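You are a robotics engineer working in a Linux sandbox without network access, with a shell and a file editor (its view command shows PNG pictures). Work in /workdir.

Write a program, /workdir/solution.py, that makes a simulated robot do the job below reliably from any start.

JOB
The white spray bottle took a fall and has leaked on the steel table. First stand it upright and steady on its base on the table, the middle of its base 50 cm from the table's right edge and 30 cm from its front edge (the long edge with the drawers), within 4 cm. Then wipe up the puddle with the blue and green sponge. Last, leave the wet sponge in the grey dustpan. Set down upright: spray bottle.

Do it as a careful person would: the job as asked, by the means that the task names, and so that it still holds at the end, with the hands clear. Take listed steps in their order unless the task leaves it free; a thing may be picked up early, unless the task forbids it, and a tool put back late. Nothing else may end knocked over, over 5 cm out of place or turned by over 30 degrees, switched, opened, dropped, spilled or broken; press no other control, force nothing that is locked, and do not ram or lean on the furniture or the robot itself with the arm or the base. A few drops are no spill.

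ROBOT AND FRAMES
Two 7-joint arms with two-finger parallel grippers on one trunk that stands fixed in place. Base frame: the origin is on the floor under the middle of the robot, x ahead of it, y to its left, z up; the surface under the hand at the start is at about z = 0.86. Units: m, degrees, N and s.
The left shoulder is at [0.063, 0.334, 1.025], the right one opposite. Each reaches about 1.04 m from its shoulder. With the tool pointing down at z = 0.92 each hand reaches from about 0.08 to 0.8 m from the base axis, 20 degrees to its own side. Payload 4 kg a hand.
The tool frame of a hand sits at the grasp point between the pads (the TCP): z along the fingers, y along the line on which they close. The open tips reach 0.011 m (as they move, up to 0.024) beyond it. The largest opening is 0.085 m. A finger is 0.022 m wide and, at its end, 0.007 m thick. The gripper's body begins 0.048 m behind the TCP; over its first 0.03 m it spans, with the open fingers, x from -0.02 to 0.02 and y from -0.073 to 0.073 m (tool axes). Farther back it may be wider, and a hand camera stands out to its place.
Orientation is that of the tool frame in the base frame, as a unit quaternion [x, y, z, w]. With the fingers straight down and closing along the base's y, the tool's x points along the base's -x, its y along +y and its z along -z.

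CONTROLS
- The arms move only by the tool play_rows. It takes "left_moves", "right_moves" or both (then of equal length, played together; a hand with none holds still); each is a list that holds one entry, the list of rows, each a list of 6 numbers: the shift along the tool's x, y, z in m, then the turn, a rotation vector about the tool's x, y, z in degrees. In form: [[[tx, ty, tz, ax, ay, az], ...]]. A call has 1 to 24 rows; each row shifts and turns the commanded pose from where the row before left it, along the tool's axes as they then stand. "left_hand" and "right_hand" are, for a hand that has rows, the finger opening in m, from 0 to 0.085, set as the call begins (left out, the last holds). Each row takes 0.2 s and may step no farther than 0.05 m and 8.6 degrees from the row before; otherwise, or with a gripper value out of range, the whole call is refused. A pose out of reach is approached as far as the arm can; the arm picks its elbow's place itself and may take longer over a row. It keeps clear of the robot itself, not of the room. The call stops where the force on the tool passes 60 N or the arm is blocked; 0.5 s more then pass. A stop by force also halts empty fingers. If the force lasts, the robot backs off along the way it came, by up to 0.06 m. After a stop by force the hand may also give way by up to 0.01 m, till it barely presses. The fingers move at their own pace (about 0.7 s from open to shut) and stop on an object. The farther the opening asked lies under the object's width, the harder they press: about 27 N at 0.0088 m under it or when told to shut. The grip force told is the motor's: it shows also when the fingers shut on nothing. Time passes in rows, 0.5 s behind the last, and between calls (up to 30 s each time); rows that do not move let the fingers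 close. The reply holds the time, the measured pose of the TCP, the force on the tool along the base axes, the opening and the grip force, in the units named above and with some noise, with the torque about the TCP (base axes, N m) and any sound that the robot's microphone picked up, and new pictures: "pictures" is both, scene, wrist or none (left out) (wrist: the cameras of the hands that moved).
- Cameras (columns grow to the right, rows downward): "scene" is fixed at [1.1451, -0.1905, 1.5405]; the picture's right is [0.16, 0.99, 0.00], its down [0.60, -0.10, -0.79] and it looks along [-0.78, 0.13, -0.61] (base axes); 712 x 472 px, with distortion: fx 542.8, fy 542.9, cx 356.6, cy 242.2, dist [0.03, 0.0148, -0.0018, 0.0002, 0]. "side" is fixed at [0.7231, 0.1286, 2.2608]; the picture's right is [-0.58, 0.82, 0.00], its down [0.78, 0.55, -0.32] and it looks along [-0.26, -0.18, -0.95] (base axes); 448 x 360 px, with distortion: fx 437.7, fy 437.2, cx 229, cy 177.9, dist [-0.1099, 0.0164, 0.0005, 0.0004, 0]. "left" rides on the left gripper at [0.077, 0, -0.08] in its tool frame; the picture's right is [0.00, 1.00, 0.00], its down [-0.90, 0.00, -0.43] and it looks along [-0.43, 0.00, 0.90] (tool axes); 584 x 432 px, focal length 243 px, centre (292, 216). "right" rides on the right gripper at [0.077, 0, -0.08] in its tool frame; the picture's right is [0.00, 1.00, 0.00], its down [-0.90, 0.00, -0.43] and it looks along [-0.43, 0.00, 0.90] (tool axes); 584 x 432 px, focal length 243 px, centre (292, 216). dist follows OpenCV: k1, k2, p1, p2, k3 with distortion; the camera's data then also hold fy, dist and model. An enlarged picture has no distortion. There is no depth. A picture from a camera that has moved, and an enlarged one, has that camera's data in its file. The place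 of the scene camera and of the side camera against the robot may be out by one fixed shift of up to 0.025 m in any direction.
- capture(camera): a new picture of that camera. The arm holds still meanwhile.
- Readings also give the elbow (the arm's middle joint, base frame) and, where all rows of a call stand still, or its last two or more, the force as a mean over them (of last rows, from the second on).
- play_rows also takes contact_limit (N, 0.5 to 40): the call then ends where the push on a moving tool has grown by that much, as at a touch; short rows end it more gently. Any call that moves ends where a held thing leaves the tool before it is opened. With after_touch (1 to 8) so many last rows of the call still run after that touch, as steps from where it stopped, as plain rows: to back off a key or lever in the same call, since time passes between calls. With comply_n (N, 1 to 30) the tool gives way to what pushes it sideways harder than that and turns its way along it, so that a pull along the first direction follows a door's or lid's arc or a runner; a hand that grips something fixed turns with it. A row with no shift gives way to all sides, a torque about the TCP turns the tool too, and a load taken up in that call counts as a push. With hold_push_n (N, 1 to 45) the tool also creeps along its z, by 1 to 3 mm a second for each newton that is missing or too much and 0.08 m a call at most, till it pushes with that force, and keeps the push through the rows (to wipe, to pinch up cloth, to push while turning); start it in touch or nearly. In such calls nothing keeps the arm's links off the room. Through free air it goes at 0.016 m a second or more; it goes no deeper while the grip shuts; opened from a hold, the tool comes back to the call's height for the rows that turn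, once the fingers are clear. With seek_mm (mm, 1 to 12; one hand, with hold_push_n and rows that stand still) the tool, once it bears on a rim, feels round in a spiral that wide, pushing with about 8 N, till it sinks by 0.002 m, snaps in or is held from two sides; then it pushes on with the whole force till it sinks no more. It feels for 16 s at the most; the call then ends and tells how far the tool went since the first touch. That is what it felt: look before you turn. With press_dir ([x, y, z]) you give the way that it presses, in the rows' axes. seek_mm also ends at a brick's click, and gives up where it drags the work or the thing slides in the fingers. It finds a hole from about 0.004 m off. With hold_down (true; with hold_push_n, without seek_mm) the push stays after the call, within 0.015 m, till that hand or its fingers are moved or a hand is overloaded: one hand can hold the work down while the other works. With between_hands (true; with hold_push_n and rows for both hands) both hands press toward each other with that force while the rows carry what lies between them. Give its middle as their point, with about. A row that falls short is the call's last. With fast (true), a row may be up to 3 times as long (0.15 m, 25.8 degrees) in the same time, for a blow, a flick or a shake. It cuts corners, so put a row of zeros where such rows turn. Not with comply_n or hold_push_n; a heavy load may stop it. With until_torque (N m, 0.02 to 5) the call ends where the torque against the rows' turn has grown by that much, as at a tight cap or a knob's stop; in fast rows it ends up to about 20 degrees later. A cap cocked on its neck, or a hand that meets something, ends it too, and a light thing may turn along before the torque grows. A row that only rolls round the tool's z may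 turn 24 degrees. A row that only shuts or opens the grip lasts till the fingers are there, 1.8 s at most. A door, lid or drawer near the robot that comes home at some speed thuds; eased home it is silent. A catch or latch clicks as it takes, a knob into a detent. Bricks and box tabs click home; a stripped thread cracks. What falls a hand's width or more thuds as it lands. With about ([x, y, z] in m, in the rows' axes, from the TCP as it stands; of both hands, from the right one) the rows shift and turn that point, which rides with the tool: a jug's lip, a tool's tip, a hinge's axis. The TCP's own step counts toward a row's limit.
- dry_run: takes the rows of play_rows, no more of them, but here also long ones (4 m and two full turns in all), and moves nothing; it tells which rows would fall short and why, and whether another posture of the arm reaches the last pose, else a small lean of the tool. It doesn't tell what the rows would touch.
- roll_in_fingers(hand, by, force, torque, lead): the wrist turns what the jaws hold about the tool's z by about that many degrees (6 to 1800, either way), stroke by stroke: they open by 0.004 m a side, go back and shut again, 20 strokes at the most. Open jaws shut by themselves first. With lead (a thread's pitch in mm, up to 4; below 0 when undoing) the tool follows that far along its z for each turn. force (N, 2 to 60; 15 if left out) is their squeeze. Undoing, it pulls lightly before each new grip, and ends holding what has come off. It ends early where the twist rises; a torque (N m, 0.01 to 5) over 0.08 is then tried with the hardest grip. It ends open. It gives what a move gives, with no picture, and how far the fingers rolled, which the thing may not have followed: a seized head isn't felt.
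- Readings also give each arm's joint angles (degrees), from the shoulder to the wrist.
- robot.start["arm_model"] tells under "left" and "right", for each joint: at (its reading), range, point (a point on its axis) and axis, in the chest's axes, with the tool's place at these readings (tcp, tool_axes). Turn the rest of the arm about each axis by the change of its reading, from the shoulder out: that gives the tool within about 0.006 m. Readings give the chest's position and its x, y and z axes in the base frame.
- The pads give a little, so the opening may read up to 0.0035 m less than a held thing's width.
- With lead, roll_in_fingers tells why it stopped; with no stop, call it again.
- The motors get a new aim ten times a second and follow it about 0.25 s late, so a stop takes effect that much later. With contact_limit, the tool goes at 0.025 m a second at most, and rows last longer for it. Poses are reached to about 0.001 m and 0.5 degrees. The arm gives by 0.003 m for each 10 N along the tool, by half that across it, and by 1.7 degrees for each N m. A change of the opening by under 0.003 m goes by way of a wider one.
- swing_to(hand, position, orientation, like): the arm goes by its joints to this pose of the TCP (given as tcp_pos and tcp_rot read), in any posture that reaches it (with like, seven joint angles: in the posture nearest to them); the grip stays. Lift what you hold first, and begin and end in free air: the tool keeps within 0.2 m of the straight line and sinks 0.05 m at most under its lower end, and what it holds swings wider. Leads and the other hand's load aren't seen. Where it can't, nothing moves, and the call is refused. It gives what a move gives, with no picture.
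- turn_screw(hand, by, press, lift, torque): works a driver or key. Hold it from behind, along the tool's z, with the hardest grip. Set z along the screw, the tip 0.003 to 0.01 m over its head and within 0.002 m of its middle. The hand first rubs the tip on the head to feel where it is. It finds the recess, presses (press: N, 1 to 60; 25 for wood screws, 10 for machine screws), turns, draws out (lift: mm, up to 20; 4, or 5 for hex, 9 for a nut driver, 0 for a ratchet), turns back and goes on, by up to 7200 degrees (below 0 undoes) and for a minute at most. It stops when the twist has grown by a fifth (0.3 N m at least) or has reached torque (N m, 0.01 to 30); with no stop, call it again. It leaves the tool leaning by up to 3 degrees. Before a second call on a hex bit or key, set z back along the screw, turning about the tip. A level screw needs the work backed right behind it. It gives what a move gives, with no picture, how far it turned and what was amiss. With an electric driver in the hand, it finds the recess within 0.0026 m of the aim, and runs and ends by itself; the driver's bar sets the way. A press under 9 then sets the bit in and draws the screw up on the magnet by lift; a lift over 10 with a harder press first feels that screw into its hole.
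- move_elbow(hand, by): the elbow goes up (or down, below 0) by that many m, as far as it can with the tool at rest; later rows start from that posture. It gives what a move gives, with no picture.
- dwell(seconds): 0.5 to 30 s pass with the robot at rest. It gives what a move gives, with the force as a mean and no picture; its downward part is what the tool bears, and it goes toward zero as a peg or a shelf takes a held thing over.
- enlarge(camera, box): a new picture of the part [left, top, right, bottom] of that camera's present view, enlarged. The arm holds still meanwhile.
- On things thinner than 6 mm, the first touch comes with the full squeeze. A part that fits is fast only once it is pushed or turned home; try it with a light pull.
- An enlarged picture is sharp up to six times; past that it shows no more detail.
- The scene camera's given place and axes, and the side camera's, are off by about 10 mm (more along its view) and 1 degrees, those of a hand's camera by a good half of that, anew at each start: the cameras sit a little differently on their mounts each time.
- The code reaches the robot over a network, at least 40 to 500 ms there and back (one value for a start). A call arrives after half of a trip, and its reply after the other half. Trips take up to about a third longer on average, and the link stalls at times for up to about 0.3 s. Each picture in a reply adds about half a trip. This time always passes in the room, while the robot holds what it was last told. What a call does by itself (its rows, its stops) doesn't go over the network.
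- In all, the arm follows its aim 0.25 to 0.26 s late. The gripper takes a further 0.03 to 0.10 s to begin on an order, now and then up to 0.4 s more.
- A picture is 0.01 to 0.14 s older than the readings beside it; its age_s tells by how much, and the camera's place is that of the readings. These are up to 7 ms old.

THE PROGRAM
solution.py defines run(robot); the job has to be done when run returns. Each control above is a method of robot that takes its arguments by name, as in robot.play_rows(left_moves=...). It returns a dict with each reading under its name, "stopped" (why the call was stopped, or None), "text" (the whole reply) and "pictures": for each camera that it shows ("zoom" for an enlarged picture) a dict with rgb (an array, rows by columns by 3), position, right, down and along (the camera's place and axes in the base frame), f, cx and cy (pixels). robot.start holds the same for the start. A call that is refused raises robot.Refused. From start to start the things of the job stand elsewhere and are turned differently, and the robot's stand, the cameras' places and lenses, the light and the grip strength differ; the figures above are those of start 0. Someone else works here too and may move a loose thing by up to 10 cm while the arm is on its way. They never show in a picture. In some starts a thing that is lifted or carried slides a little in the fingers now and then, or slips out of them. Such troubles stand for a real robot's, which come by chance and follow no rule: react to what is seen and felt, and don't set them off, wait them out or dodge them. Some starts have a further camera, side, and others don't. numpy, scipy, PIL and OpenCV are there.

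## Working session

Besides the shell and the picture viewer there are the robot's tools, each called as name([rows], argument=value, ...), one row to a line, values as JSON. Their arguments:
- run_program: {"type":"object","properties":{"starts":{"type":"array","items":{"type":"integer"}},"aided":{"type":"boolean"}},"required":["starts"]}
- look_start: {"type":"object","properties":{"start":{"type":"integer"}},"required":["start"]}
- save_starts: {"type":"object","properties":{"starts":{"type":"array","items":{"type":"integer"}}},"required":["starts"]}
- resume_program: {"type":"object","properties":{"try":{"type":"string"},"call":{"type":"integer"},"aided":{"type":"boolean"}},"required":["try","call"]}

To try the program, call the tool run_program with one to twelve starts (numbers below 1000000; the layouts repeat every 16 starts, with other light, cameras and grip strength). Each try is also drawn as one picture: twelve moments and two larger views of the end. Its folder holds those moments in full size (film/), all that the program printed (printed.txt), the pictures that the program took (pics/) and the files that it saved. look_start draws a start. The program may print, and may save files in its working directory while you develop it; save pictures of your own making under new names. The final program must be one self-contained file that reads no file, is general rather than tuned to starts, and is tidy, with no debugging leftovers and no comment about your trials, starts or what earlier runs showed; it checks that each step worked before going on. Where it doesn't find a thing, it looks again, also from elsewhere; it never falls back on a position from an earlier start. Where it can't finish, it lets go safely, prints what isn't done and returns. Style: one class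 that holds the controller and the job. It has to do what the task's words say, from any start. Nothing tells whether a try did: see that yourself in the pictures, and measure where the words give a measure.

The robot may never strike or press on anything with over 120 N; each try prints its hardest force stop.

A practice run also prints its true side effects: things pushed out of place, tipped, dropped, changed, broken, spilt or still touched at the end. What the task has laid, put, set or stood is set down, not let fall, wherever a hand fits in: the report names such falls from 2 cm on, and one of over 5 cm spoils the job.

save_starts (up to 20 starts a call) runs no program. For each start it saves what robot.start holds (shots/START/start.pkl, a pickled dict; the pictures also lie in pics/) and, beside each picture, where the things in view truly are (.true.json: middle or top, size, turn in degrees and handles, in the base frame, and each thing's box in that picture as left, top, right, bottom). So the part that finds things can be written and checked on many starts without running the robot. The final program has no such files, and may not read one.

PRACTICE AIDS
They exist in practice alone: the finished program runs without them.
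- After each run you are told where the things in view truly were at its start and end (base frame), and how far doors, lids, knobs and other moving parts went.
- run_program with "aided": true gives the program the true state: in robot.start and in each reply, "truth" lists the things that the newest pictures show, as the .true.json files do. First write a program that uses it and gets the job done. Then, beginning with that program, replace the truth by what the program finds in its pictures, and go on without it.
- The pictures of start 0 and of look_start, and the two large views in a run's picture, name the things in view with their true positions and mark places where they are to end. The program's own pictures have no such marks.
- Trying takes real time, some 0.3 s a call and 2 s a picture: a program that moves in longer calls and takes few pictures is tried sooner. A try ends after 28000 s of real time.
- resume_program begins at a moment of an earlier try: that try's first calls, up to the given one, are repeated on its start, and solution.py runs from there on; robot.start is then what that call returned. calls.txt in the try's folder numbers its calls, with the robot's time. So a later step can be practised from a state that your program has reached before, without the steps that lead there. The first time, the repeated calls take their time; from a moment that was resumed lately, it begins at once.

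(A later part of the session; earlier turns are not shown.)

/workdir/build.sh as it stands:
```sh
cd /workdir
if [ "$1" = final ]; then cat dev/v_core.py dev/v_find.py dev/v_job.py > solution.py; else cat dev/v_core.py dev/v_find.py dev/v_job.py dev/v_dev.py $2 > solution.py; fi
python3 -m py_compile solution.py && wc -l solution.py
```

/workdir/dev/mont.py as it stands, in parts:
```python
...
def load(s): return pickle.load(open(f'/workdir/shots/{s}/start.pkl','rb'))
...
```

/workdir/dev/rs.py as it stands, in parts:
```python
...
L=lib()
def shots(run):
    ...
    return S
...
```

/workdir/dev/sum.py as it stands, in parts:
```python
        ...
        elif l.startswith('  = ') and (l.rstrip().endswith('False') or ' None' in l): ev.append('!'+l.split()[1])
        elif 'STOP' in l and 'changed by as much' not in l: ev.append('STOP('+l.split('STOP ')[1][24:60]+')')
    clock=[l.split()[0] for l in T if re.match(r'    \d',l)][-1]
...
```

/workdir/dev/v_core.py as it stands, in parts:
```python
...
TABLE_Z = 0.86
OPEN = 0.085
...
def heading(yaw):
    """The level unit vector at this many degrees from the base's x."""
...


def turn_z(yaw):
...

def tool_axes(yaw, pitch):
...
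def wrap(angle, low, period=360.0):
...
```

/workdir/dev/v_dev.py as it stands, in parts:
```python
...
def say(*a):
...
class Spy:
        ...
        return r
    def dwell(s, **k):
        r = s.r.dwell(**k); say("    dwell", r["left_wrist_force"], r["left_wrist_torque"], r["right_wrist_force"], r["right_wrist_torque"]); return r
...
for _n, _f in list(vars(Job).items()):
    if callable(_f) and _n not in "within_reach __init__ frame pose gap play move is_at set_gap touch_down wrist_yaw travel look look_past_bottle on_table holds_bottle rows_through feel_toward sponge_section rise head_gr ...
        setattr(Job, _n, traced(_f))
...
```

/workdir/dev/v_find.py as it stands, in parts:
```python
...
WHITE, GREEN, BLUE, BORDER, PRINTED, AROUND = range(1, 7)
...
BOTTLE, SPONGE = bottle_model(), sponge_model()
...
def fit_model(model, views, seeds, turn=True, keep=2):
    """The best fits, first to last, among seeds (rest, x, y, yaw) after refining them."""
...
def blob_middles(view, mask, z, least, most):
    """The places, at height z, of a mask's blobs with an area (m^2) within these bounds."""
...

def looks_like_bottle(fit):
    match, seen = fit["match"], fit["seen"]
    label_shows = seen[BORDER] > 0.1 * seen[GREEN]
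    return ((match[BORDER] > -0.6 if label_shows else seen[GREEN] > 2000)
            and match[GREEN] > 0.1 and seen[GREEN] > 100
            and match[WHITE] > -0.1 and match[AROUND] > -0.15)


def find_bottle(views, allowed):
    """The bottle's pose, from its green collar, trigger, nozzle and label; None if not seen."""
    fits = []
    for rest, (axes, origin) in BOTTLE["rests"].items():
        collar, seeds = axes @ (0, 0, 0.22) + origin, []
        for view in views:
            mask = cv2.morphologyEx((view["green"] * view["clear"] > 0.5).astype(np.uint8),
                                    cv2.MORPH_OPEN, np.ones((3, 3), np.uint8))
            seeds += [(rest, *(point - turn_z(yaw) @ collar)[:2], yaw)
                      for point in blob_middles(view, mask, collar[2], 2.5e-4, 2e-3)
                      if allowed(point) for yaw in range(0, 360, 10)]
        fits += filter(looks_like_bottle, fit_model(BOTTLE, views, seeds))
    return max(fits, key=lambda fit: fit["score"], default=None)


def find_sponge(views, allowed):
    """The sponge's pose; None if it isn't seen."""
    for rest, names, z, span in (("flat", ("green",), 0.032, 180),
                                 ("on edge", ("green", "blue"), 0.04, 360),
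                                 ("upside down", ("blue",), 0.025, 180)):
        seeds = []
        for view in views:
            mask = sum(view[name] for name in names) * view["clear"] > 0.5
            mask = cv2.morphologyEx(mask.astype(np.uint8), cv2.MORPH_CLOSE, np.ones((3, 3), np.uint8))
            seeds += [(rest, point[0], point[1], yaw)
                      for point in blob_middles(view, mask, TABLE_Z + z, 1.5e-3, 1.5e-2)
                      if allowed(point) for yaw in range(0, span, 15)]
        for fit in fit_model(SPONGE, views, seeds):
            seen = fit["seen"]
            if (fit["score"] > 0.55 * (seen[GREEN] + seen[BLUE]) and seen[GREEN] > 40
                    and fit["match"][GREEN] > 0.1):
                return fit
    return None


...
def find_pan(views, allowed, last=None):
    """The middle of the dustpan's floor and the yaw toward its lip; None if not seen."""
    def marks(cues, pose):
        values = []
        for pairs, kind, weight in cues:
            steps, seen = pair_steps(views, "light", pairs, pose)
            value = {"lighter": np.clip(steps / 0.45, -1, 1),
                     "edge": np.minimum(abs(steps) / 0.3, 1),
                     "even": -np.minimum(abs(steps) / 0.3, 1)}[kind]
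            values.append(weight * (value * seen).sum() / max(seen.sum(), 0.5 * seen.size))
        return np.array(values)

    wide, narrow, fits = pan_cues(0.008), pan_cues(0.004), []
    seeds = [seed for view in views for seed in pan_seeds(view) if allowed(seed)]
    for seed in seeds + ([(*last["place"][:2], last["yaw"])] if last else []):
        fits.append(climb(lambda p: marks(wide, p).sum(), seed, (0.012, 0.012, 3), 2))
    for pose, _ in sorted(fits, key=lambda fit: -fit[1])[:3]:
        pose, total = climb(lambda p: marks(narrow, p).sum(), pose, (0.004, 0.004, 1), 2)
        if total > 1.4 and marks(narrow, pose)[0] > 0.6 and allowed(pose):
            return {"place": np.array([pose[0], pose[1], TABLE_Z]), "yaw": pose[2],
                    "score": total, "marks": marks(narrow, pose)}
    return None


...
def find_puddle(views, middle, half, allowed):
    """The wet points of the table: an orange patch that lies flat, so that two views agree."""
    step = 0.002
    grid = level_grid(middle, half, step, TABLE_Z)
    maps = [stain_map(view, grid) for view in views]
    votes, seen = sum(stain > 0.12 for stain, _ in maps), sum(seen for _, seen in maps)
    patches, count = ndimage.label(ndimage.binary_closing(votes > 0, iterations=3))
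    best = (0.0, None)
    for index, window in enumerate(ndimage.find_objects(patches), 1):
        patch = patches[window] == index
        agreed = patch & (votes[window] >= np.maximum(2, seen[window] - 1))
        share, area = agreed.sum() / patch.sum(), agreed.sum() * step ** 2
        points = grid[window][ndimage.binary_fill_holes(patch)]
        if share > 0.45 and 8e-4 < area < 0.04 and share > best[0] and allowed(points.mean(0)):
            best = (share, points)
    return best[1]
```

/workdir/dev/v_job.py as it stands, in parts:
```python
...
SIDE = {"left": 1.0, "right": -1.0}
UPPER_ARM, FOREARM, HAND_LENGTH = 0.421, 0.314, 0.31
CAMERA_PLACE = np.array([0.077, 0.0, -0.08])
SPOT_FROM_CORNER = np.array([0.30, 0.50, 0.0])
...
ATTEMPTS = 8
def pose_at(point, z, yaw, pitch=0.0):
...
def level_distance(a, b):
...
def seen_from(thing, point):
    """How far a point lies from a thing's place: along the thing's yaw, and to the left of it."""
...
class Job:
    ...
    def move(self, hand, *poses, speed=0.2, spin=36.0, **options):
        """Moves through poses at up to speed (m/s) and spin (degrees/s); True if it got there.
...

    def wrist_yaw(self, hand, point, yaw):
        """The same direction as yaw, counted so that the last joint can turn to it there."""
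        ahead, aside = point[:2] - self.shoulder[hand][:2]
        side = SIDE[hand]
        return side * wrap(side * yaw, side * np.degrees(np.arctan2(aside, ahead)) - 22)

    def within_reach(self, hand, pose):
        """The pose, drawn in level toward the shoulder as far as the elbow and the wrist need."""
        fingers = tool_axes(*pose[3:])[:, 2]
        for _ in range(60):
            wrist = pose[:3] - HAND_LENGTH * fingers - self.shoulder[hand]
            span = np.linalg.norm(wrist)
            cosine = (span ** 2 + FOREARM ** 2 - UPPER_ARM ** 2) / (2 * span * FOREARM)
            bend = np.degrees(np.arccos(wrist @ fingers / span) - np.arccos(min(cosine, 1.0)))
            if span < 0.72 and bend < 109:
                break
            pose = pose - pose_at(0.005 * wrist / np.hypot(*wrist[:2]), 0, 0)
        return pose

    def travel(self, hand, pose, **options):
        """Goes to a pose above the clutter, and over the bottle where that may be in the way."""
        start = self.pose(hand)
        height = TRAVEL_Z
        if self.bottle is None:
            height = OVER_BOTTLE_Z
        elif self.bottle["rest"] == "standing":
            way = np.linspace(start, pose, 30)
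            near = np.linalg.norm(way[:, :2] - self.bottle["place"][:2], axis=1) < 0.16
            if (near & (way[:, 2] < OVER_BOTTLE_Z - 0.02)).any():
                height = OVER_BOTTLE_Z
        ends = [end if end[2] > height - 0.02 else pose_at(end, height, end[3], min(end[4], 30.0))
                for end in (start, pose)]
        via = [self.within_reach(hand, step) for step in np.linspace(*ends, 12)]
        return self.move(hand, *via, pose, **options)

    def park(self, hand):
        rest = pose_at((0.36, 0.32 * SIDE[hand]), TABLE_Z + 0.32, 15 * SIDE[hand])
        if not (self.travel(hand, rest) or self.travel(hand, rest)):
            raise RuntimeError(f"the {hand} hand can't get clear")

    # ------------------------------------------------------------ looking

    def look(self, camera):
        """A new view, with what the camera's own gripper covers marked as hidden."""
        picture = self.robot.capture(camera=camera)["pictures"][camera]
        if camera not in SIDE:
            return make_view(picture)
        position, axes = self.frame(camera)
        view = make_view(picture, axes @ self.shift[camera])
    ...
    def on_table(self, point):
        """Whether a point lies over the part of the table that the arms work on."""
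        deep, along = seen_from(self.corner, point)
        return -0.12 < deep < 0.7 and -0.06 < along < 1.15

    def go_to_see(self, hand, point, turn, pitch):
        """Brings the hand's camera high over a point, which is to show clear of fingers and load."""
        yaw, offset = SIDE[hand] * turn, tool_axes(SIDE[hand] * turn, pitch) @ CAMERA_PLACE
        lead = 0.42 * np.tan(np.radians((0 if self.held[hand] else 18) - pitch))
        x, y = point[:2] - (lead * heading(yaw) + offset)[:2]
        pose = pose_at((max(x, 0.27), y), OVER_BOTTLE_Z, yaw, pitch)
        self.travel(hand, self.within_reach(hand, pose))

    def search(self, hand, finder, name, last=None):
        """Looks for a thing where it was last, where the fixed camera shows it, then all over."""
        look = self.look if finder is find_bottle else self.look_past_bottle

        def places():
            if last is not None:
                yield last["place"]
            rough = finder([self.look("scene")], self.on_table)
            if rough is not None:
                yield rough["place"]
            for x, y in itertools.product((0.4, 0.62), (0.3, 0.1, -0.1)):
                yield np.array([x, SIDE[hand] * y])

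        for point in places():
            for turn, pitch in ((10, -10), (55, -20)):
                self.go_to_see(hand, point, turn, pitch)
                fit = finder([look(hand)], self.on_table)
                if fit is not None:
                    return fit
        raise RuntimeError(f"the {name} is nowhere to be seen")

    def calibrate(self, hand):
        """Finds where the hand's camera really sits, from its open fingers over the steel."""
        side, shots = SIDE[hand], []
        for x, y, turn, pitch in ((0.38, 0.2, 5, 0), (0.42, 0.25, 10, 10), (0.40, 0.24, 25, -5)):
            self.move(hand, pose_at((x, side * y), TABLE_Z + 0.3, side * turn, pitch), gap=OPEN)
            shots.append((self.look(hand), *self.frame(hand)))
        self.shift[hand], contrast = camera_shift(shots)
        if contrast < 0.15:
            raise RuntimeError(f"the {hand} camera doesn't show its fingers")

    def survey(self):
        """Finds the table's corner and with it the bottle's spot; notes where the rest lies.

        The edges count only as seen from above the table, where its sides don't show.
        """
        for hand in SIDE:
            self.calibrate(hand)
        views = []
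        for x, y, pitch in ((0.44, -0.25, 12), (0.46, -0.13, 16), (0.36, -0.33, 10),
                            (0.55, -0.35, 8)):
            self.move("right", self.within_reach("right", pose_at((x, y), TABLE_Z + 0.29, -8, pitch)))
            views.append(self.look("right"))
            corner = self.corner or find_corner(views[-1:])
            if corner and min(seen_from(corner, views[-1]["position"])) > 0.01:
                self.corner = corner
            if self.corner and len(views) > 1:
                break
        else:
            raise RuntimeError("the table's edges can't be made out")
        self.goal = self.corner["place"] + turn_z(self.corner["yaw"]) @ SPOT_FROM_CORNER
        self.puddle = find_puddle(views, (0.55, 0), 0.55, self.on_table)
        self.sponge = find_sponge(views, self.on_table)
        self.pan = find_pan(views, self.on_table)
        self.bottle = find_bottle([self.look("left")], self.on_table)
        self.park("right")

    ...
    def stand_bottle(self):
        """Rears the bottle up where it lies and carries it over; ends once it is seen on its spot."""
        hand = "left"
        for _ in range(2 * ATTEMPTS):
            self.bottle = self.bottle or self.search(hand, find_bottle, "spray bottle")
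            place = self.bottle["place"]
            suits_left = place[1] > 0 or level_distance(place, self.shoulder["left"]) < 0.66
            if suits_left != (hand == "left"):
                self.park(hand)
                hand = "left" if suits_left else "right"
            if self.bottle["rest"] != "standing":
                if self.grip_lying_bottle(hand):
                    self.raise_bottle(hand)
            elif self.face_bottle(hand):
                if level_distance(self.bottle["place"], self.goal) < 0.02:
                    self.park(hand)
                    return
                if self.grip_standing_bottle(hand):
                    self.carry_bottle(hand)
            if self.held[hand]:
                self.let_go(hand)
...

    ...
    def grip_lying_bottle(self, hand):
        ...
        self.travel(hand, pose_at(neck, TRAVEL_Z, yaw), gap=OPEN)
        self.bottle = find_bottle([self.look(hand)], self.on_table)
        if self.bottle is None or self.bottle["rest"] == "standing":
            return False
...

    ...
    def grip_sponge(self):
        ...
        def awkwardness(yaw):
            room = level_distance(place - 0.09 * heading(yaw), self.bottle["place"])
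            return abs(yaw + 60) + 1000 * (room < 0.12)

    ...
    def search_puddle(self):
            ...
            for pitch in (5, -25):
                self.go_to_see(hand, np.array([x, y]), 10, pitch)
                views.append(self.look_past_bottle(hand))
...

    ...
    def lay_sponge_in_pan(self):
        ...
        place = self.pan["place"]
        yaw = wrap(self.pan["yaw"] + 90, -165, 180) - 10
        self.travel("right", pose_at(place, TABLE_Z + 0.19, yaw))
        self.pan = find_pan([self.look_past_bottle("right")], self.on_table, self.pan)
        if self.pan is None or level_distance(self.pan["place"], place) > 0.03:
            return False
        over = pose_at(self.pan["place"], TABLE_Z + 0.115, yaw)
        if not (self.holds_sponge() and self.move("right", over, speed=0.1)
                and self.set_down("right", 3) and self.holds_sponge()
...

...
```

View /workdir/viz/rs.png

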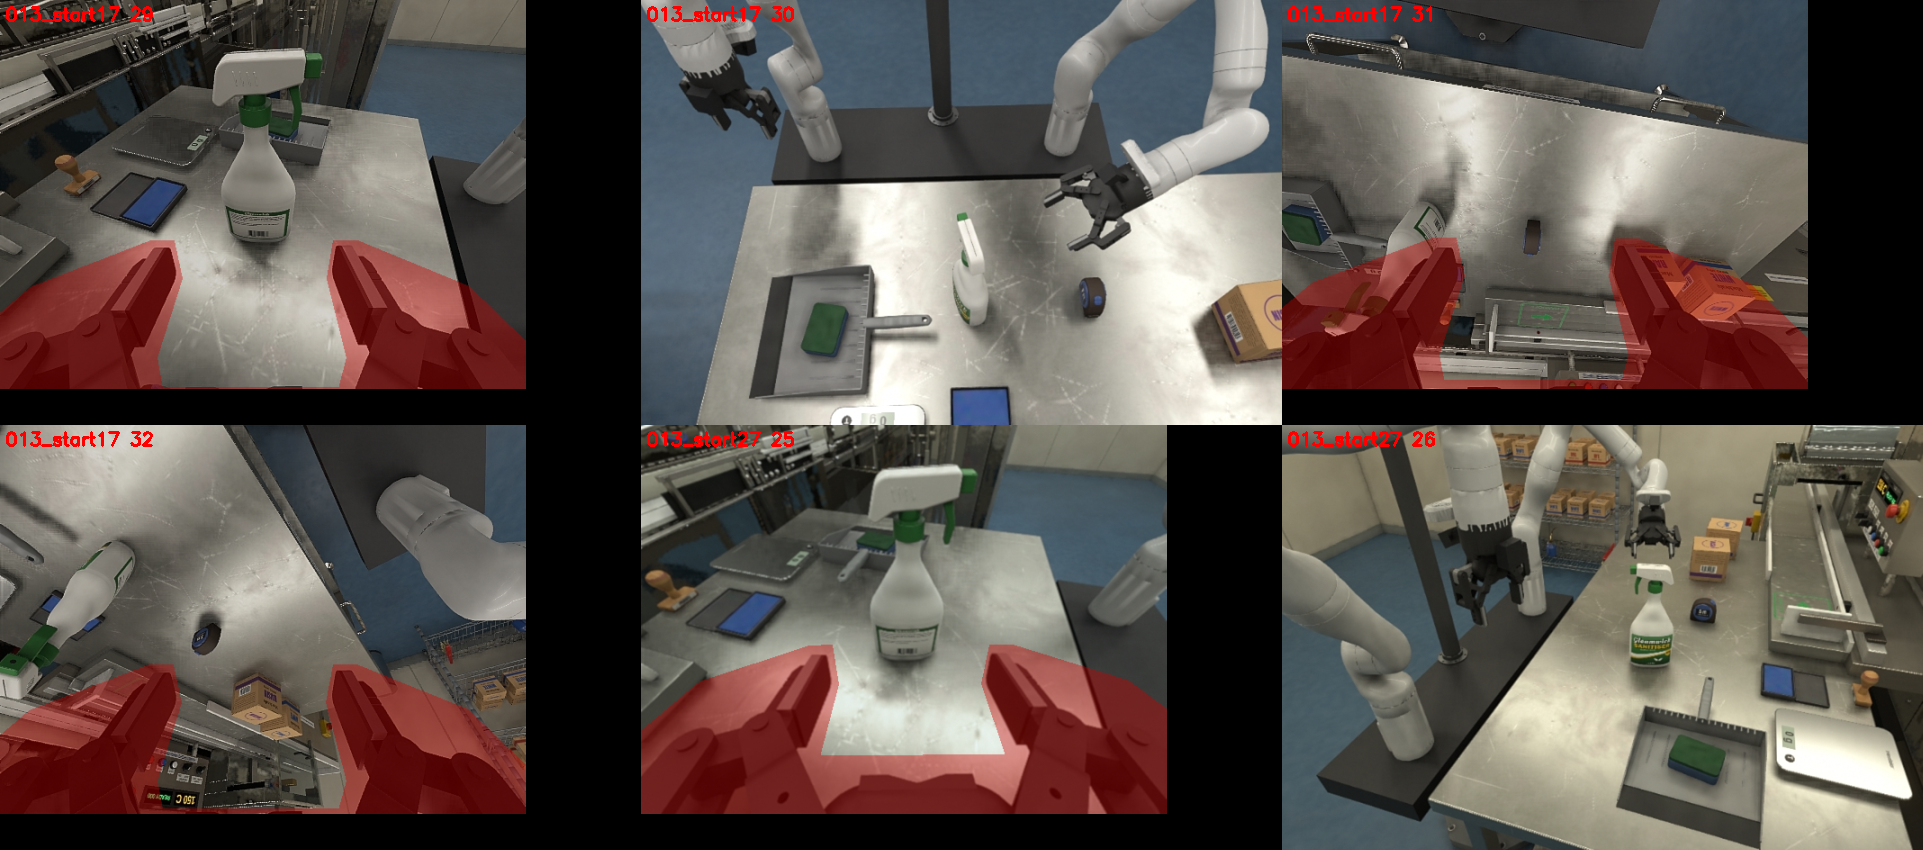

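```bash
cd /workdir && python3 - <<'EOF'
p='dev/v_find.py'; s=open(p).read()
old=s[s.index('def looks_like_bottle'):s.index('def find_sponge')]
new='''def looks_like_bottle(fit):
    match, seen = fit["match"], fit["seen"]
    label_shows = seen[BORDER] > 0.1 * seen[GREEN]
    return ((match[BORDER] > -0.6 if label_shows else seen[GREEN] > 2000)
            and fit["score"] > 0.2 * seen[GREEN] and seen[GREEN] > 100
            and match[WHITE] > -0.1 and match[AROUND] > -0.15)


def find_bottle(views, allowed, last=None):
    """The bottle's pose, from its green collar, trigger, nozzle and label; None if not seen."""
    fits = []
    for rest, (axes, origin) in BOTTLE["rests"].items():
        collar, seeds = axes @ (0, 0, 0.22) + origin, []
        if last and last["rest"] == rest:
            seeds = [(rest, *last["place"][:2], last["yaw"] + flip) for flip in (0, 180)]
        for view in views:
            mask = cv2.morphologyEx((view["green"] * view["clear"] > 0.5).astype(np.uint8),
                                    cv2.MORPH_OPEN, np.ones((3, 3), np.uint8))
            seeds += [(rest, *(point - turn_z(yaw) @ collar)[:2], yaw)
                      for point in blob_middles(view, mask, collar[2], 2.5e-4, 2e-3)
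                      if allowed(point) for yaw in range(0, 360, 10)]
        fits += filter(looks_like_bottle, fit_model(BOTTLE, views, seeds))
    return max(fits, key=lambda fit: fit["score"], default=None)


'''
s=s.replace(old,new)
s=s.replace('''def find_sponge(views, allowed):''','''def find_sponge(views, allowed, last=None):''')
s=s.replace('''        seeds = []
        for view in views:
            mask = sum(view[name] for name in names) * view["clear"] > 0.5
            mask = cv2.morphologyEx(mask.astype(np.uint8), cv2.MORPH_CLOSE, np.ones((3, 3), np.uint8))
''','''        seeds = [(rest, *last["place"][:2], last["yaw"])] if last and last["rest"] == rest else []
        for view in views:
            mask = (sum(view[name] for name in names) * view["clear"] > 0.5).astype(np.uint8)
            mask = cv2.morphologyEx(mask, cv2.MORPH_CLOSE, np.ones((3, 3), np.uint8))
''')
s=s.replace("patches, count = ndimage.label","patches, _ = ndimage.label")
open(p,'w').write(s)

p='dev/v_job.py'; s=open(p).read()
def rep(a,b):
    global s
    assert s.count(a)==1,(a,s.count(a))
    s=s.replace(a,b)
rep('''CAMERA_PLACE =''','''EASY_POSTURE = [15.0, 5.0, 0.0, 75.0, 0.0, 100.0, 145.0]
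CAMERA_PLACE =''')
old=s[s.index('    def wrist_yaw(self'):s.index('    def within_reach')]
rep(old,'''    def bearing(self, hand, point):
        ahead, aside = point[:2] - self.shoulder[hand][:2]
        return np.degrees(np.arctan2(aside, ahead))

    def wrist_yaw(self, hand, point, yaw):
        """The same direction as yaw, counted so that the last joint can turn to it there."""
        side = SIDE[hand]
        return side * wrap(side * yaw, side * self.bearing(hand, point) - 22)

''')
rep('''    def travel(self, hand, pose, **options):
        """Goes to a pose above''','''    def fly(self, hand, pose, **options):
        """Goes to a pose above''')
old=s[s.index('    def park(self'):s.index('    # ------------------------------------------------------------ looking')]
rep(old,'''    def is_wound_up(self, hand):
        """Whether the upper arm is twisted so far that the shoulder may meet its limit."""
        return abs(self.readings[hand + "_joint angles"][2]) > 55

    def park(self, hand):
        """Takes the hand up to its resting place, and there untwists the arm if need be."""
        rest = pose_at((0.37, 0.3 * SIDE[hand]), TABLE_Z + 0.36, 25 * SIDE[hand], -5)
        if not self.fly(hand, rest) or self.is_wound_up(hand):
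            orientation = Rotation.from_matrix(tool_axes(*rest[3:])).as_quat()
            self.readings.update(self.robot.swing_to(
                hand=hand, position=rest[:3].tolist(), orientation=orientation.tolist(),
                like=EASY_POSTURE))
            self.yaw[hand] = rest[3]
        if level_distance(self.pose(hand), rest) > 0.05:
            raise RuntimeError(f"the {hand} hand can't get clear")

    def travel(self, hand, pose, **options):
        if self.is_wound_up(hand):
            self.park(hand)
        return self.fly(hand, pose, **options)

''')
rep('''        deep, along = seen_from(self.corner, point)
        return -0.12 < deep < 0.7 and -0.06 < along < 1.15
''','''        deep, along = seen_from(self.corner, point)
        reach = min(level_distance(point, shoulder) for shoulder in self.shoulder.values())
        return deep > -0.12 and along > -0.06 and reach < 0.8
''')
rep('''        yaw, offset = SIDE[hand] * turn, tool_axes(SIDE[hand] * turn, pitch) @ CAMERA_PLACE
        lead = 0.42 * np.tan(np.radians((0 if self.held[hand] else 18) - pitch))
        x, y = point[:2] - (lead * heading(yaw) + offset)[:2]
''','''        yaw = self.bearing(hand, point) + SIDE[hand] * turn
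        lead = 0.42 * np.tan(np.radians((0 if self.held[hand] else 18) - pitch))
        x, y = point[:2] - (lead * heading(yaw) + tool_axes(yaw, pitch) @ CAMERA_PLACE)[:2]
''')
rep('''            for turn, pitch in ((10, -10), (55, -20)):
                self.go_to_see(hand, point, turn, pitch)
                fit = finder([look(hand)], self.on_table)
''','''            for turn, pitch in ((20, -10), (80, -20)):
                self.go_to_see(hand, point, turn, pitch)
                fit = finder([look(hand)], self.on_table, last)
''')
rep('''            self.move(hand, pose_at((x, side * y), TABLE_Z + 0.3, side * turn, pitch), gap=OPEN)
''','''            self.travel(hand, pose_at((x, side * y), TABLE_Z + 0.32, side * turn, pitch), gap=OPEN)
''')
rep('''(0.42, 0.25, 10, 10)''','''(0.40, 0.25, 10, 8)''')
old=s[s.index('        for x, y, pitch in ((0.44, -0.25, 12)'):s.index('            views.append(self.look("right"))')]
rep(old,'''        for x, y, yaw, pitch in ((0.44, -0.25, -8, 12), (0.44, -0.13, -8, 14),
                                 (0.36, -0.33, -18, 10), (0.55, -0.35, -18, 8)):
            pose = pose_at((x, y), TABLE_Z + 0.29, yaw, pitch)
            self.move("right", self.within_reach("right", pose))
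''')
rep('''        hand = "left"
        for _ in range(2 * ATTEMPTS):
            self.bottle = self.bottle or self.search(hand, find_bottle, "spray bottle")
            place = self.bottle["place"]
''','''        hand, last = "left", None
        for _ in range(2 * ATTEMPTS):
            self.bottle = last = self.bottle or self.search(hand, find_bottle, "spray bottle", last)
            place = self.bottle["place"]
''')
rep('''        self.bottle = find_bottle([self.look(hand)], self.on_table)
        if self.bottle is None or''','''        self.bottle = find_bottle([self.look(hand)], self.on_table, self.bottle)
        if self.bottle is None or''')
rep('''        self.bottle = find_bottle([self.look(hand)], self.on_table)
        return (self.bottle''','''        self.bottle = find_bottle([self.look(hand)], self.on_table, last)
        return (self.bottle''')
rep('''            return abs(yaw + 60) + 1000 * (room < 0.12)''','''            return abs(yaw - self.bearing("right", place) + 100) + 1000 * (room < 0.12)''')
rep('''self.go_to_see(hand, np.array([x, y]), 10, pitch)''','''self.go_to_see(hand, np.array([x, y]), 20, pitch)''')
old=s[s.index('        yaw = wrap(self.pan["yaw"] + 90'):s.index('        self.pan = find_pan([self.look_past')]
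rep(old,'''        yaw = self.bearing("right", place) - 20
        self.travel("right", self.within_reach("right", pose_at(place, TABLE_Z + 0.19, yaw)))
''')
rep('''        over = pose_at(self.pan["place"], TABLE_Z + 0.115, yaw)
''','''        over = self.within_reach("right", pose_at(self.pan["place"], TABLE_Z + 0.115, yaw))
''')
open(p,'w').write(s)

p='dev/v_dev.py'; s=open(p).read()
s=s.replace('"within_reach ','"within_reach bearing fly is_wound_up ')
s=s.replace('''    def dwell(s, **k):''','''    def swing_to(s, **k):
        r = s.r.swing_to(**k); h = k["hand"]
        say(f"    {r['clock']:.1f} SWING {h} {r[h+'_tcp_pos']} j{[int(x) for x in r[h+'_joint angles']]}", r["stopped"], r["text"].split("\\n")[0][:200]); return r
    def dwell(s, **k):''')
open(p,'w').write(s)
EOF
sed -i "s/elif 'STOP' in l/elif 'SWING' in l: ev.append('swing')\n        elif 'STOP' in l/" dev/sum.py
cat > dev/t_runs.py <<'EOF'
"""all finders on all shots of runs: list false positives"""
import sys; sys.path.insert(0,'/workdir/dev')
from rs import *
import collections,re
cnt=collections.Counter()
for d in sorted(sum((glob.glob(f'/workdir/runs/{a}*') for a in sys.argv[2:]),[])):
    r=d.split('/')[-1]
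    try: S=pickle.load(open(d+'/shots.pkl','rb'))
    except Exception: continue
    m=re.search(r'find_corner < \[([^\]]*)\] (\S+)',open(d+'/log.txt').read())
    J=L['Job'].__new__(L['Job']); J.corner={'place':np.array([*map(float,m[1].split()),0.86]),'yaw':float(m[2])}
    J.shoulder={'left':np.array([0.063,0.334,1.025]),'right':np.array([0.063,-0.334,1.025])}
    truth={}
    for i,s in enumerate(S):
        s['picture']['rgb']=cv2.imdecode(s['picture']['rgb'],1)
        now={}
        for t in s['truth'] or []:
            now.setdefault(t['name'],{}).update(t); truth.setdefault(t['name'],{}).update(t)
        tol=0.09 if s['camera']=='scene' else 0.025
        if 'b' in sys.argv[1] and 'spray bottle' in truth:
            f=L['find_bottle']([view(s,False)],J.on_table); t=truth['spray bottle']
            if f is None: cnt['b none']+=1
            else:
                c=f['place'][:2]+(0 if f['rest']=='standing' else 0.054*L['heading'](f['yaw'])[:2])
                ok=np.linalg.norm(c-t['centre'][:2])<tol and (f['rest']=='standing')==(t['centre'][2]>0.96)
                cnt['b ok' if ok else 'b BAD']+=1
                if not ok: print(r,i,s['camera'],s['held'],'B',f['rest'],f['place'][:2].round(3),round(f['score']),{k:round(float(x),2) for k,x in f['match'].items()},int(f['seen'][2]),t['centre'],'spray bottle' in now)
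        if 's' in sys.argv[1] and 'sponge' in truth and not s['held']['right']:
            f=L['find_sponge']([view(s,True)],J.on_table); t=truth['sponge']
            if f is None: cnt['s none']+=1
            else:
                ok=np.linalg.norm(f['place'][:2]-t['centre'][:2])<tol and f['rest']=='flat'
                cnt['s ok' if ok else 's BAD']+=1
                if not ok: print(r,i,s['camera'],'S',f['rest'],f['place'][:2].round(3),round(f['score']),{k:round(float(x),2) for k,x in f['match'].items()},{k:int(x) for k,x in f['seen'].items()},t['centre'],s['bottle'] and s['bottle']['rest'])
        if 'p' in sys.argv[1] and 'top' in truth.get('dustpan',{}):
            f=L['find_pan']([view(s,True)],J.on_table); t=truth['dustpan']
            if f is None: cnt['p none']+=1
            else:
                ok=np.linalg.norm(f['place'][:2]-t['top'][:2])<tol
                cnt['p ok' if ok else 'p BAD']+=1
                if not ok: print(r,i,s['camera'],'P',f['place'][:2].round(3),round(f['yaw']),round(f['score'],2),f['marks'].round(2),t['top'])
print(cnt)
EOF
sh build.sh; (timeout 550 python3 dev/t_runs.py b 012 013 > /tmp/b.txt 2>&1 &) ; timeout 550 python3 dev/t_runs.py sp 012 013 > /tmp/sp.txt 2>&1; cat /tmp/b.txt /tmp/sp.txt | cut -c1-220
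```

```text
1247 solution.py
Counter({'b none': 245, 'b ok': 224})
012_start16 16 left P [ 0.564 -0.113] 268 1.41 [ 1.    0.14  0.38  0.04  0.08 -0.06 -0.18] [0.563, -0.335, 0.865]
013_start19 23 left P [ 0.595 -0.011] 263 1.42 [ 0.96  0.5   0.3   0.    0.04 -0.12 -0.27] [0.581, -0.233, 0.865]
013_start19 27 left P [ 0.594 -0.01 ] 263 1.43 [ 1.    0.47  0.3   0.    0.04 -0.12 -0.25] [0.581, -0.233, 0.865]
013_start20 7 right P [0.353 0.03 ] 180 1.41 [ 1.    0.47  0.09  0.03  0.1  -0.18 -0.1 ] [0.68, -0.264, 0.865]
013_start21 18 right P [ 0.706 -0.347] 270 1.45 [ 1.    0.5   0.02  0.    0.02 -0.06 -0.02] [0.68, -0.346, 0.865]
013_start26 1 left P [ 0.646 -0.033] 274 1.4 [ 0.95  0.21  0.36  0.01  0.02 -0.08 -0.09] [0.672, -0.252, 0.865]
013_start26 2 left P [ 0.637 -0.034] 276 1.45 [ 0.94  0.35  0.39  0.03  0.03 -0.1  -0.2 ] [0.672, -0.252, 0.865]
013_start26 8 left P [ 0.64  -0.028] 276 1.46 [ 0.98  0.33  0.38  0.03  0.03 -0.11 -0.18] [0.672, -0.252, 0.865]
013_start26 15 left P [ 0.643 -0.027] 276 1.43 [ 0.91  0.32  0.38  0.06  0.01 -0.07 -0.18] [0.672, -0.252, 0.865]
013_start26 16 left P [ 0.396 -0.117] 180 1.42 [ 1.    0.5   0.1   0.06  0.03 -0.21 -0.06] [0.672, -0.252, 0.865]
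013_start26 25 left P [ 0.4   -0.083] 178 1.44 [ 1.    0.5   0.02  0.03  0.04 -0.08 -0.06] [0.672, -0.252, 0.865]
013_start27 3 right P [ 0.687 -0.273] 270 1.71 [ 0.9   0.5   0.25  0.13  0.11 -0.07 -0.1 ] [0.711, -0.28, 0.865]
Counter({'p none': 283, 's none': 225, 's ok': 189, 'p ok': 174, 'p BAD': 12})
```

```bash
cd /workdir && for f in runs/01[0-3]*/log.txt; do awk '/^> /{s=$2} /= find_pan </{for(i=1;i<=NF;i++) if($i=="sc") print $(i+1), s, FILENAME}' $f; done | sort -n | awk '{printf "%s:%s ", $1, substr($2,1,6)}' | cut -c1-2500
```

```text
1.40:calibr 1.40:search 1.42:survey 1.43:lay_sp 1.44:lay_sp 1.45:search 1.49:lay_sp 1.49:search 1.51:search 1.57:calibr 1.57:survey 1.58:search 1.59:search 1.62:search 1.62:search 1.64:search 1.64:search 1.66:search 1.67:lay_sp 1.68:lay_sp 1.69:calibr 1.71:lay_sp 1.72:lay_sp 1.72:search 1.73:search 1.76:lay_sp 1.76:lay_sp 1.77:search 1.77:search 1.78:lay_sp 1.80:search 1.81:search 1.82:lay_sp 1.83:lay_sp 1.84:lay_sp 1.84:search 1.85:search 1.86:search 1.88:lay_sp 1.89:lay_sp 1.90:search 1.90:search 1.91:lay_sp 1.91:lay_sp 1.91:search 1.92:calibr 1.92:search 1.93:search 1.94:lay_sp 1.94:search 1.94:survey 1.95:calibr 1.95:lay_sp 1.95:search 1.97:lay_sp 1.97:lay_sp 1.97:search 1.97:search 1.98:search 2.00:survey 2.00:survey 2.01:calibr 2.01:calibr 2.03:calibr 2.03:search 2.03:search 2.03:survey 2.04:survey 2.06:search 2.06:search 2.06:search 2.07:calibr 2.07:lay_sp 2.08:search 2.08:search 2.09:search 2.10:calibr 2.10:search 2.10:search 2.10:search 2.10:search 2.11:search 2.12:search 2.13:search 2.14:search 2.15:lay_sp 2.19:survey 2.21:search 2.22:calibr 2.23:search 2.25:search 
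```

```bash
cd /workdir && python3 - <<'EOF'
p='dev/v_find.py'; s=open(p).read()
a='''        if total > 1.4 and marks(narrow, pose)[0] > 0.6 and allowed(pose):
'''
b='''        expected = last is not None and np.hypot(*(pose[:2] - last["place"][:2])) < 0.03
        if total > (1.35 if expected else 1.55) and marks(narrow, pose)[0] > 0.6 and allowed(pose):
'''
assert a in s
s=s.replace(a,b); open(p,'w').write(s)
EOF
sh build.sh
```

```text
1248 solution.py
```

run_program(starts=[23,25,21,29,30,33], aided=true)

```text
start 23: the program ran to its end; ended at 197 s after 98 calls; force stops 0; side effects: none; picture: runs/014_start23/film.png
truly, at the start (base frame, m): spray bottle middle [0.42, 0.209, 0.888], turned -75.0 degrees; buffer table top [0.65, 0.26, 0.86], turned -90.0 degrees; sponge middle [0.474, -0.313, 0.876]; dustpan top [0.68, -0.293, 0.865], turned -90.0 degrees; spray bottle trigger middle [0.323, 0.222, 0.888], turned to -0.0 degrees (shut 0.0, open 20.0); dustpan middle [0.68, -0.255, 0.892], turned -90.0 degrees; tape measure middle [0.631, 0.237, 0.893], turned 1.0 degrees
truly, at the end (base frame, m): spray bottle middle [0.557, 0.051, 0.995], turned 17.0 degrees; buffer table top [0.65, 0.26, 0.86], turned -90.0 degrees; sponge middle [0.681, -0.294, 0.88]; dustpan top [0.68, -0.293, 0.865], turned -90.0 degrees; spray bottle trigger middle [0.522, 0.04, 1.085], turned to -0.0 degrees (shut 0.0, open 20.0); tape measure middle [0.631, 0.237, 0.893], turned 1.0 degrees
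truly, parts that move: spray bottle trigger turns from 0 (shut) to 20 (open) degrees: -0 at the start, -0 to -0 on the way, -0 at the end; supply drawer slides from 0 (shut) to 360 (open) mm: 0 at the start, 0 to 0 on the way, 0 at the end; kitchen scale tare button slides from 0 (shut) to 2 (open) mm: -0 at the start, -0 to -0 on the way, -0 at the end
goal [0.56  0.052 0.86 ] bottle <standing [0.558 0.05 ] 106.5 sc 1550.30 {1: -0.0,

start 25: the program ran to its end; ended at 75 s after 40 calls; force stops 0; side effects: sponge was laid on the spill, not wiped over it; picture: runs/014_start25/film.png
truly, at the start (base frame, m): spray bottle middle [0.39, 0.347, 0.887], turned -93.0 degrees; buffer table top [0.7, 0.31, 0.86], turned -90.0 degrees; sponge middle [0.39, -0.189, 0.876]; dustpan top [0.669, -0.18, 0.865], turned -90.0 degrees; spray bottle trigger middle [0.302, 0.388, 0.885], turned to -0.0 degrees (shut 0.0, open 20.0)
truly, at the end (base frame, m): spray bottle middle [0.469, 0.339, 0.995], turned 18.0 degrees; buffer table top [0.7, 0.31, 0.86], turned -90.0 degrees; sponge middle [0.39, -0.189, 0.876]; dustpan top [0.669, -0.18, 0.865], turned -90.0 degrees; spray bottle trigger middle [0.434, 0.327, 1.085], turned to -0.0 degrees (shut 0.0, open 20.0); tape measure middle [0.62, 0.35, 0.893], turned 1.0 degrees
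truly, parts that move: spray bottle trigger turns from 0 (shut) to 20 (open) degrees: -0 at the start, -0 to -0 on the way, -0 at the end; supply drawer slides from 0 (shut) to 360 (open) mm: 0 at the start, 0 to 0 on the way, 0 at the end; tool drawer slides from 0 (shut) to 360 (open) mm: 0 at the start, 0 to 0 on the way, 0 at the end
Stopped: it found no way there; nothing moved. Not done: stand the spray bottle on its spot; wipe up the puddle; leave the sponge in the dustpan; see that the bottle still stands on its spot
goal [0.614 0.104 0.86 ] bottle <standing [0.472 0.336] 108.1 sc 1412.24 {1: -0.0,

start 21: the program ran to its end; ended at 218 s after 99 calls; force stops 0; side effects: none; picture: runs/014_start21/film.png
truly, at the start (base frame, m): spray bottle middle [0.42, 0.156, 0.888], turned -75.0 degrees; buffer table top [0.65, 0.21, 0.86], turned -90.0 degrees; sponge middle [0.442, -0.273, 0.876]; dustpan top [0.68, -0.346, 0.865], turned -90.0 degrees; spray bottle trigger middle [0.323, 0.169, 0.888], turned to -0.0 degrees (shut 0.0, open 20.0); tape measure middle [0.631, 0.184, 0.893], turned 1.0 degrees
truly, at the end (base frame, m): spray bottle middle [0.563, 0.0, 0.995], turned 16.0 degrees; buffer table top [0.65, 0.21, 0.86], turned -90.0 degrees; sponge middle [0.678, -0.352, 0.88]; dustpan top [0.68, -0.346, 0.865], turned -90.0 degrees; spray bottle trigger middle [0.527, -0.011, 1.085], turned to -0.0 degrees (shut 0.0, open 20.0); tape measure middle [0.631, 0.184, 0.893], turned 1.0 degrees
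truly, parts that move: spray bottle trigger turns from 0 (shut) to 20 (open) degrees: -0 at the start, -0 to -0 on the way, -0 at the end; supply drawer slides from 0 (shut) to 360 (open) mm: 0 at the start, 0 to 0 on the way, 0 at the end; tool drawer slides from 0 (shut) to 360 (open) mm: 0 at the start, 0 to 0 on the way, 0 at the end; kitchen scale tare button slides from 0 (shut) to 2 (open) mm: -0 at the start, -0 to -0 on the way, -0 at the end
goal [ 0.563 -0.001  0.86 ] bottle <standing [ 0.563 -0.003] 103.8 sc 1952.81 {1: -0.

start 29: the program ran to its end; ended at 344 s after 175 calls; force stops 0; side effects: none; picture: runs/014_start29/film.png
truly, at the start (base frame, m): spray bottle middle [0.47, 0.143, 0.888], turned -75.0 degrees; buffer table top [0.7, 0.21, 0.86], turned -90.0 degrees; sponge middle [0.457, -0.257, 0.876]; dustpan top [0.73, -0.359, 0.865], turned -90.0 degrees; spray bottle trigger middle [0.373, 0.156, 0.888], turned to -0.0 degrees (shut 0.0, open 20.0); tape measure middle [0.681, 0.171, 0.893], turned 1.0 degrees
truly, at the end (base frame, m): spray bottle middle [0.611, -0.002, 0.995], turned 16.0 degrees; buffer table top [0.7, 0.21, 0.86], turned -90.0 degrees; sponge middle [0.457, -0.26, 0.876]; dustpan top [0.73, -0.359, 0.865], turned -90.0 degrees; spray bottle trigger middle [0.576, -0.012, 1.085], turned to -0.0 degrees (shut 0.0, open 20.0)
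truly, parts that move: spray bottle trigger turns from 0 (shut) to 20 (open) degrees: -0 at the start, -0 to 0.1 on the way, -0 at the end; supply drawer slides from 0 (shut) to 360 (open) mm: 0 at the start, 0 to 0 on the way, 0 at the end; kitchen scale tare button slides from 0 (shut) to 2 (open) mm: -0 at the start, -0 to -0 on the way, -0 at the end
Stopped: the sponge won't stay in the dustpan. Not done: leave the sponge in the dustpan; see that the bottle still stands on its spot
goal [ 0.612 -0.001  0.86 ] bottle <standing [ 0.611 -0.003] 104.7 sc 1379.39 {1: -0.

start 30: the program ran to its end; ended at 209 s after 126 calls; force stops 0; side effects: none; picture: runs/014_start30/film.png
truly, at the start (base frame, m): spray bottle middle [0.47, 0.178, 0.888], turned -75.0 degrees; buffer table top [0.7, 0.26, 0.86], turned -90.0 degrees; sponge middle [0.49, -0.361, 0.876]; dustpan top [0.73, -0.324, 0.865], turned -90.0 degrees; spray bottle trigger middle [0.373, 0.191, 0.888], turned to -0.0 degrees (shut 0.0, open 20.0); tape measure middle [0.681, 0.206, 0.893], turned 1.0 degrees
truly, at the end (base frame, m): spray bottle middle [0.607, 0.052, 0.995], turned 15.0 degrees; buffer table top [0.7, 0.26, 0.86], turned -90.0 degrees; sponge middle [0.49, -0.361, 0.876]; dustpan top [0.73, -0.324, 0.865], turned -90.0 degrees; spray bottle trigger middle [0.571, 0.042, 1.085], turned to -0.0 degrees (shut 0.0, open 20.0)
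truly, parts that move: spray bottle trigger turns from 0 (shut) to 20 (open) degrees: -0 at the start, -0 to -0 on the way, -0 at the end; supply drawer slides from 0 (shut) to 360 (open) mm: 0 at the start, 0 to 0 on the way, 0 at the end; kitchen scale tare button slides from 0 (shut) to 2 (open) mm: -0 at the start, -0 to -0 on the way, -0 at the end
Stopped: the sponge won't stay in the dustpan. Not done: leave the sponge in the dustpan; see that the bottle still stands on its spot
goal [0.608 0.053 0.86 ] bottle <standing [0.607 0.049] 103.7 sc 1867.35 {1: -0.0,

start 33: the program ran to its end; ended at 218 s after 98 calls; force stops 0; side effects: none; picture: runs/014_start33/film.png
truly, at the start (base frame, m): spray bottle middle [0.345, 0.3, 0.887], turned -86.0 degrees; buffer table top [0.65, 0.26, 0.86], turned -90.0 degrees; sponge middle [0.313, -0.315, 0.876]; dustpan top [0.62, -0.23, 0.865], turned -90.0 degrees; dustpan middle [0.62, -0.192, 0.892], turned -90.0 degrees; spray bottle trigger middle [0.253, 0.33, 0.885], turned to -0.0 degrees (shut 0.0, open 20.0); tape measure middle [0.571, 0.3, 0.893], turned 1.0 degrees
truly, at the end (base frame, m): spray bottle middle [0.557, 0.053, 0.995], turned 15.0 degrees; buffer table top [0.65, 0.26, 0.86], turned -90.0 degrees; sponge middle [0.618, -0.232, 0.88]; dustpan top [0.62, -0.23, 0.865], turned -90.0 degrees; spray bottle trigger middle [0.522, 0.043, 1.085], turned to -0.0 degrees (shut 0.0, open 20.0); tape measure middle [0.571, 0.3, 0.893], turned 1.0 degrees; dustpan middle [0.62, -0.192, 0.892], turned -90.0 degrees
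truly, parts that move: spray bottle trigger turns from 0 (shut) to 20 (open) degrees: -0 at the start, -0 to -0 on the way, -0 at the end; supply drawer slides from 0 (shut) to 360 (open) mm: 0 at the start, 0 to 0 on the way, 0 at the end; kitchen scale tare button slides from 0 (shut) to 2 (open) mm: -0 at the start, -0 to -0 on the way, -0 at the end; tool drawer slides from 0 (shut) to 360 (open) mm: 0 at the start, 0 to 0 on the way, 0 at the end
goal [0.557 0.052 0.86 ] bottle <standing [0.561 0.054] 105.3 sc 1582.32 {1: -0.0,
```

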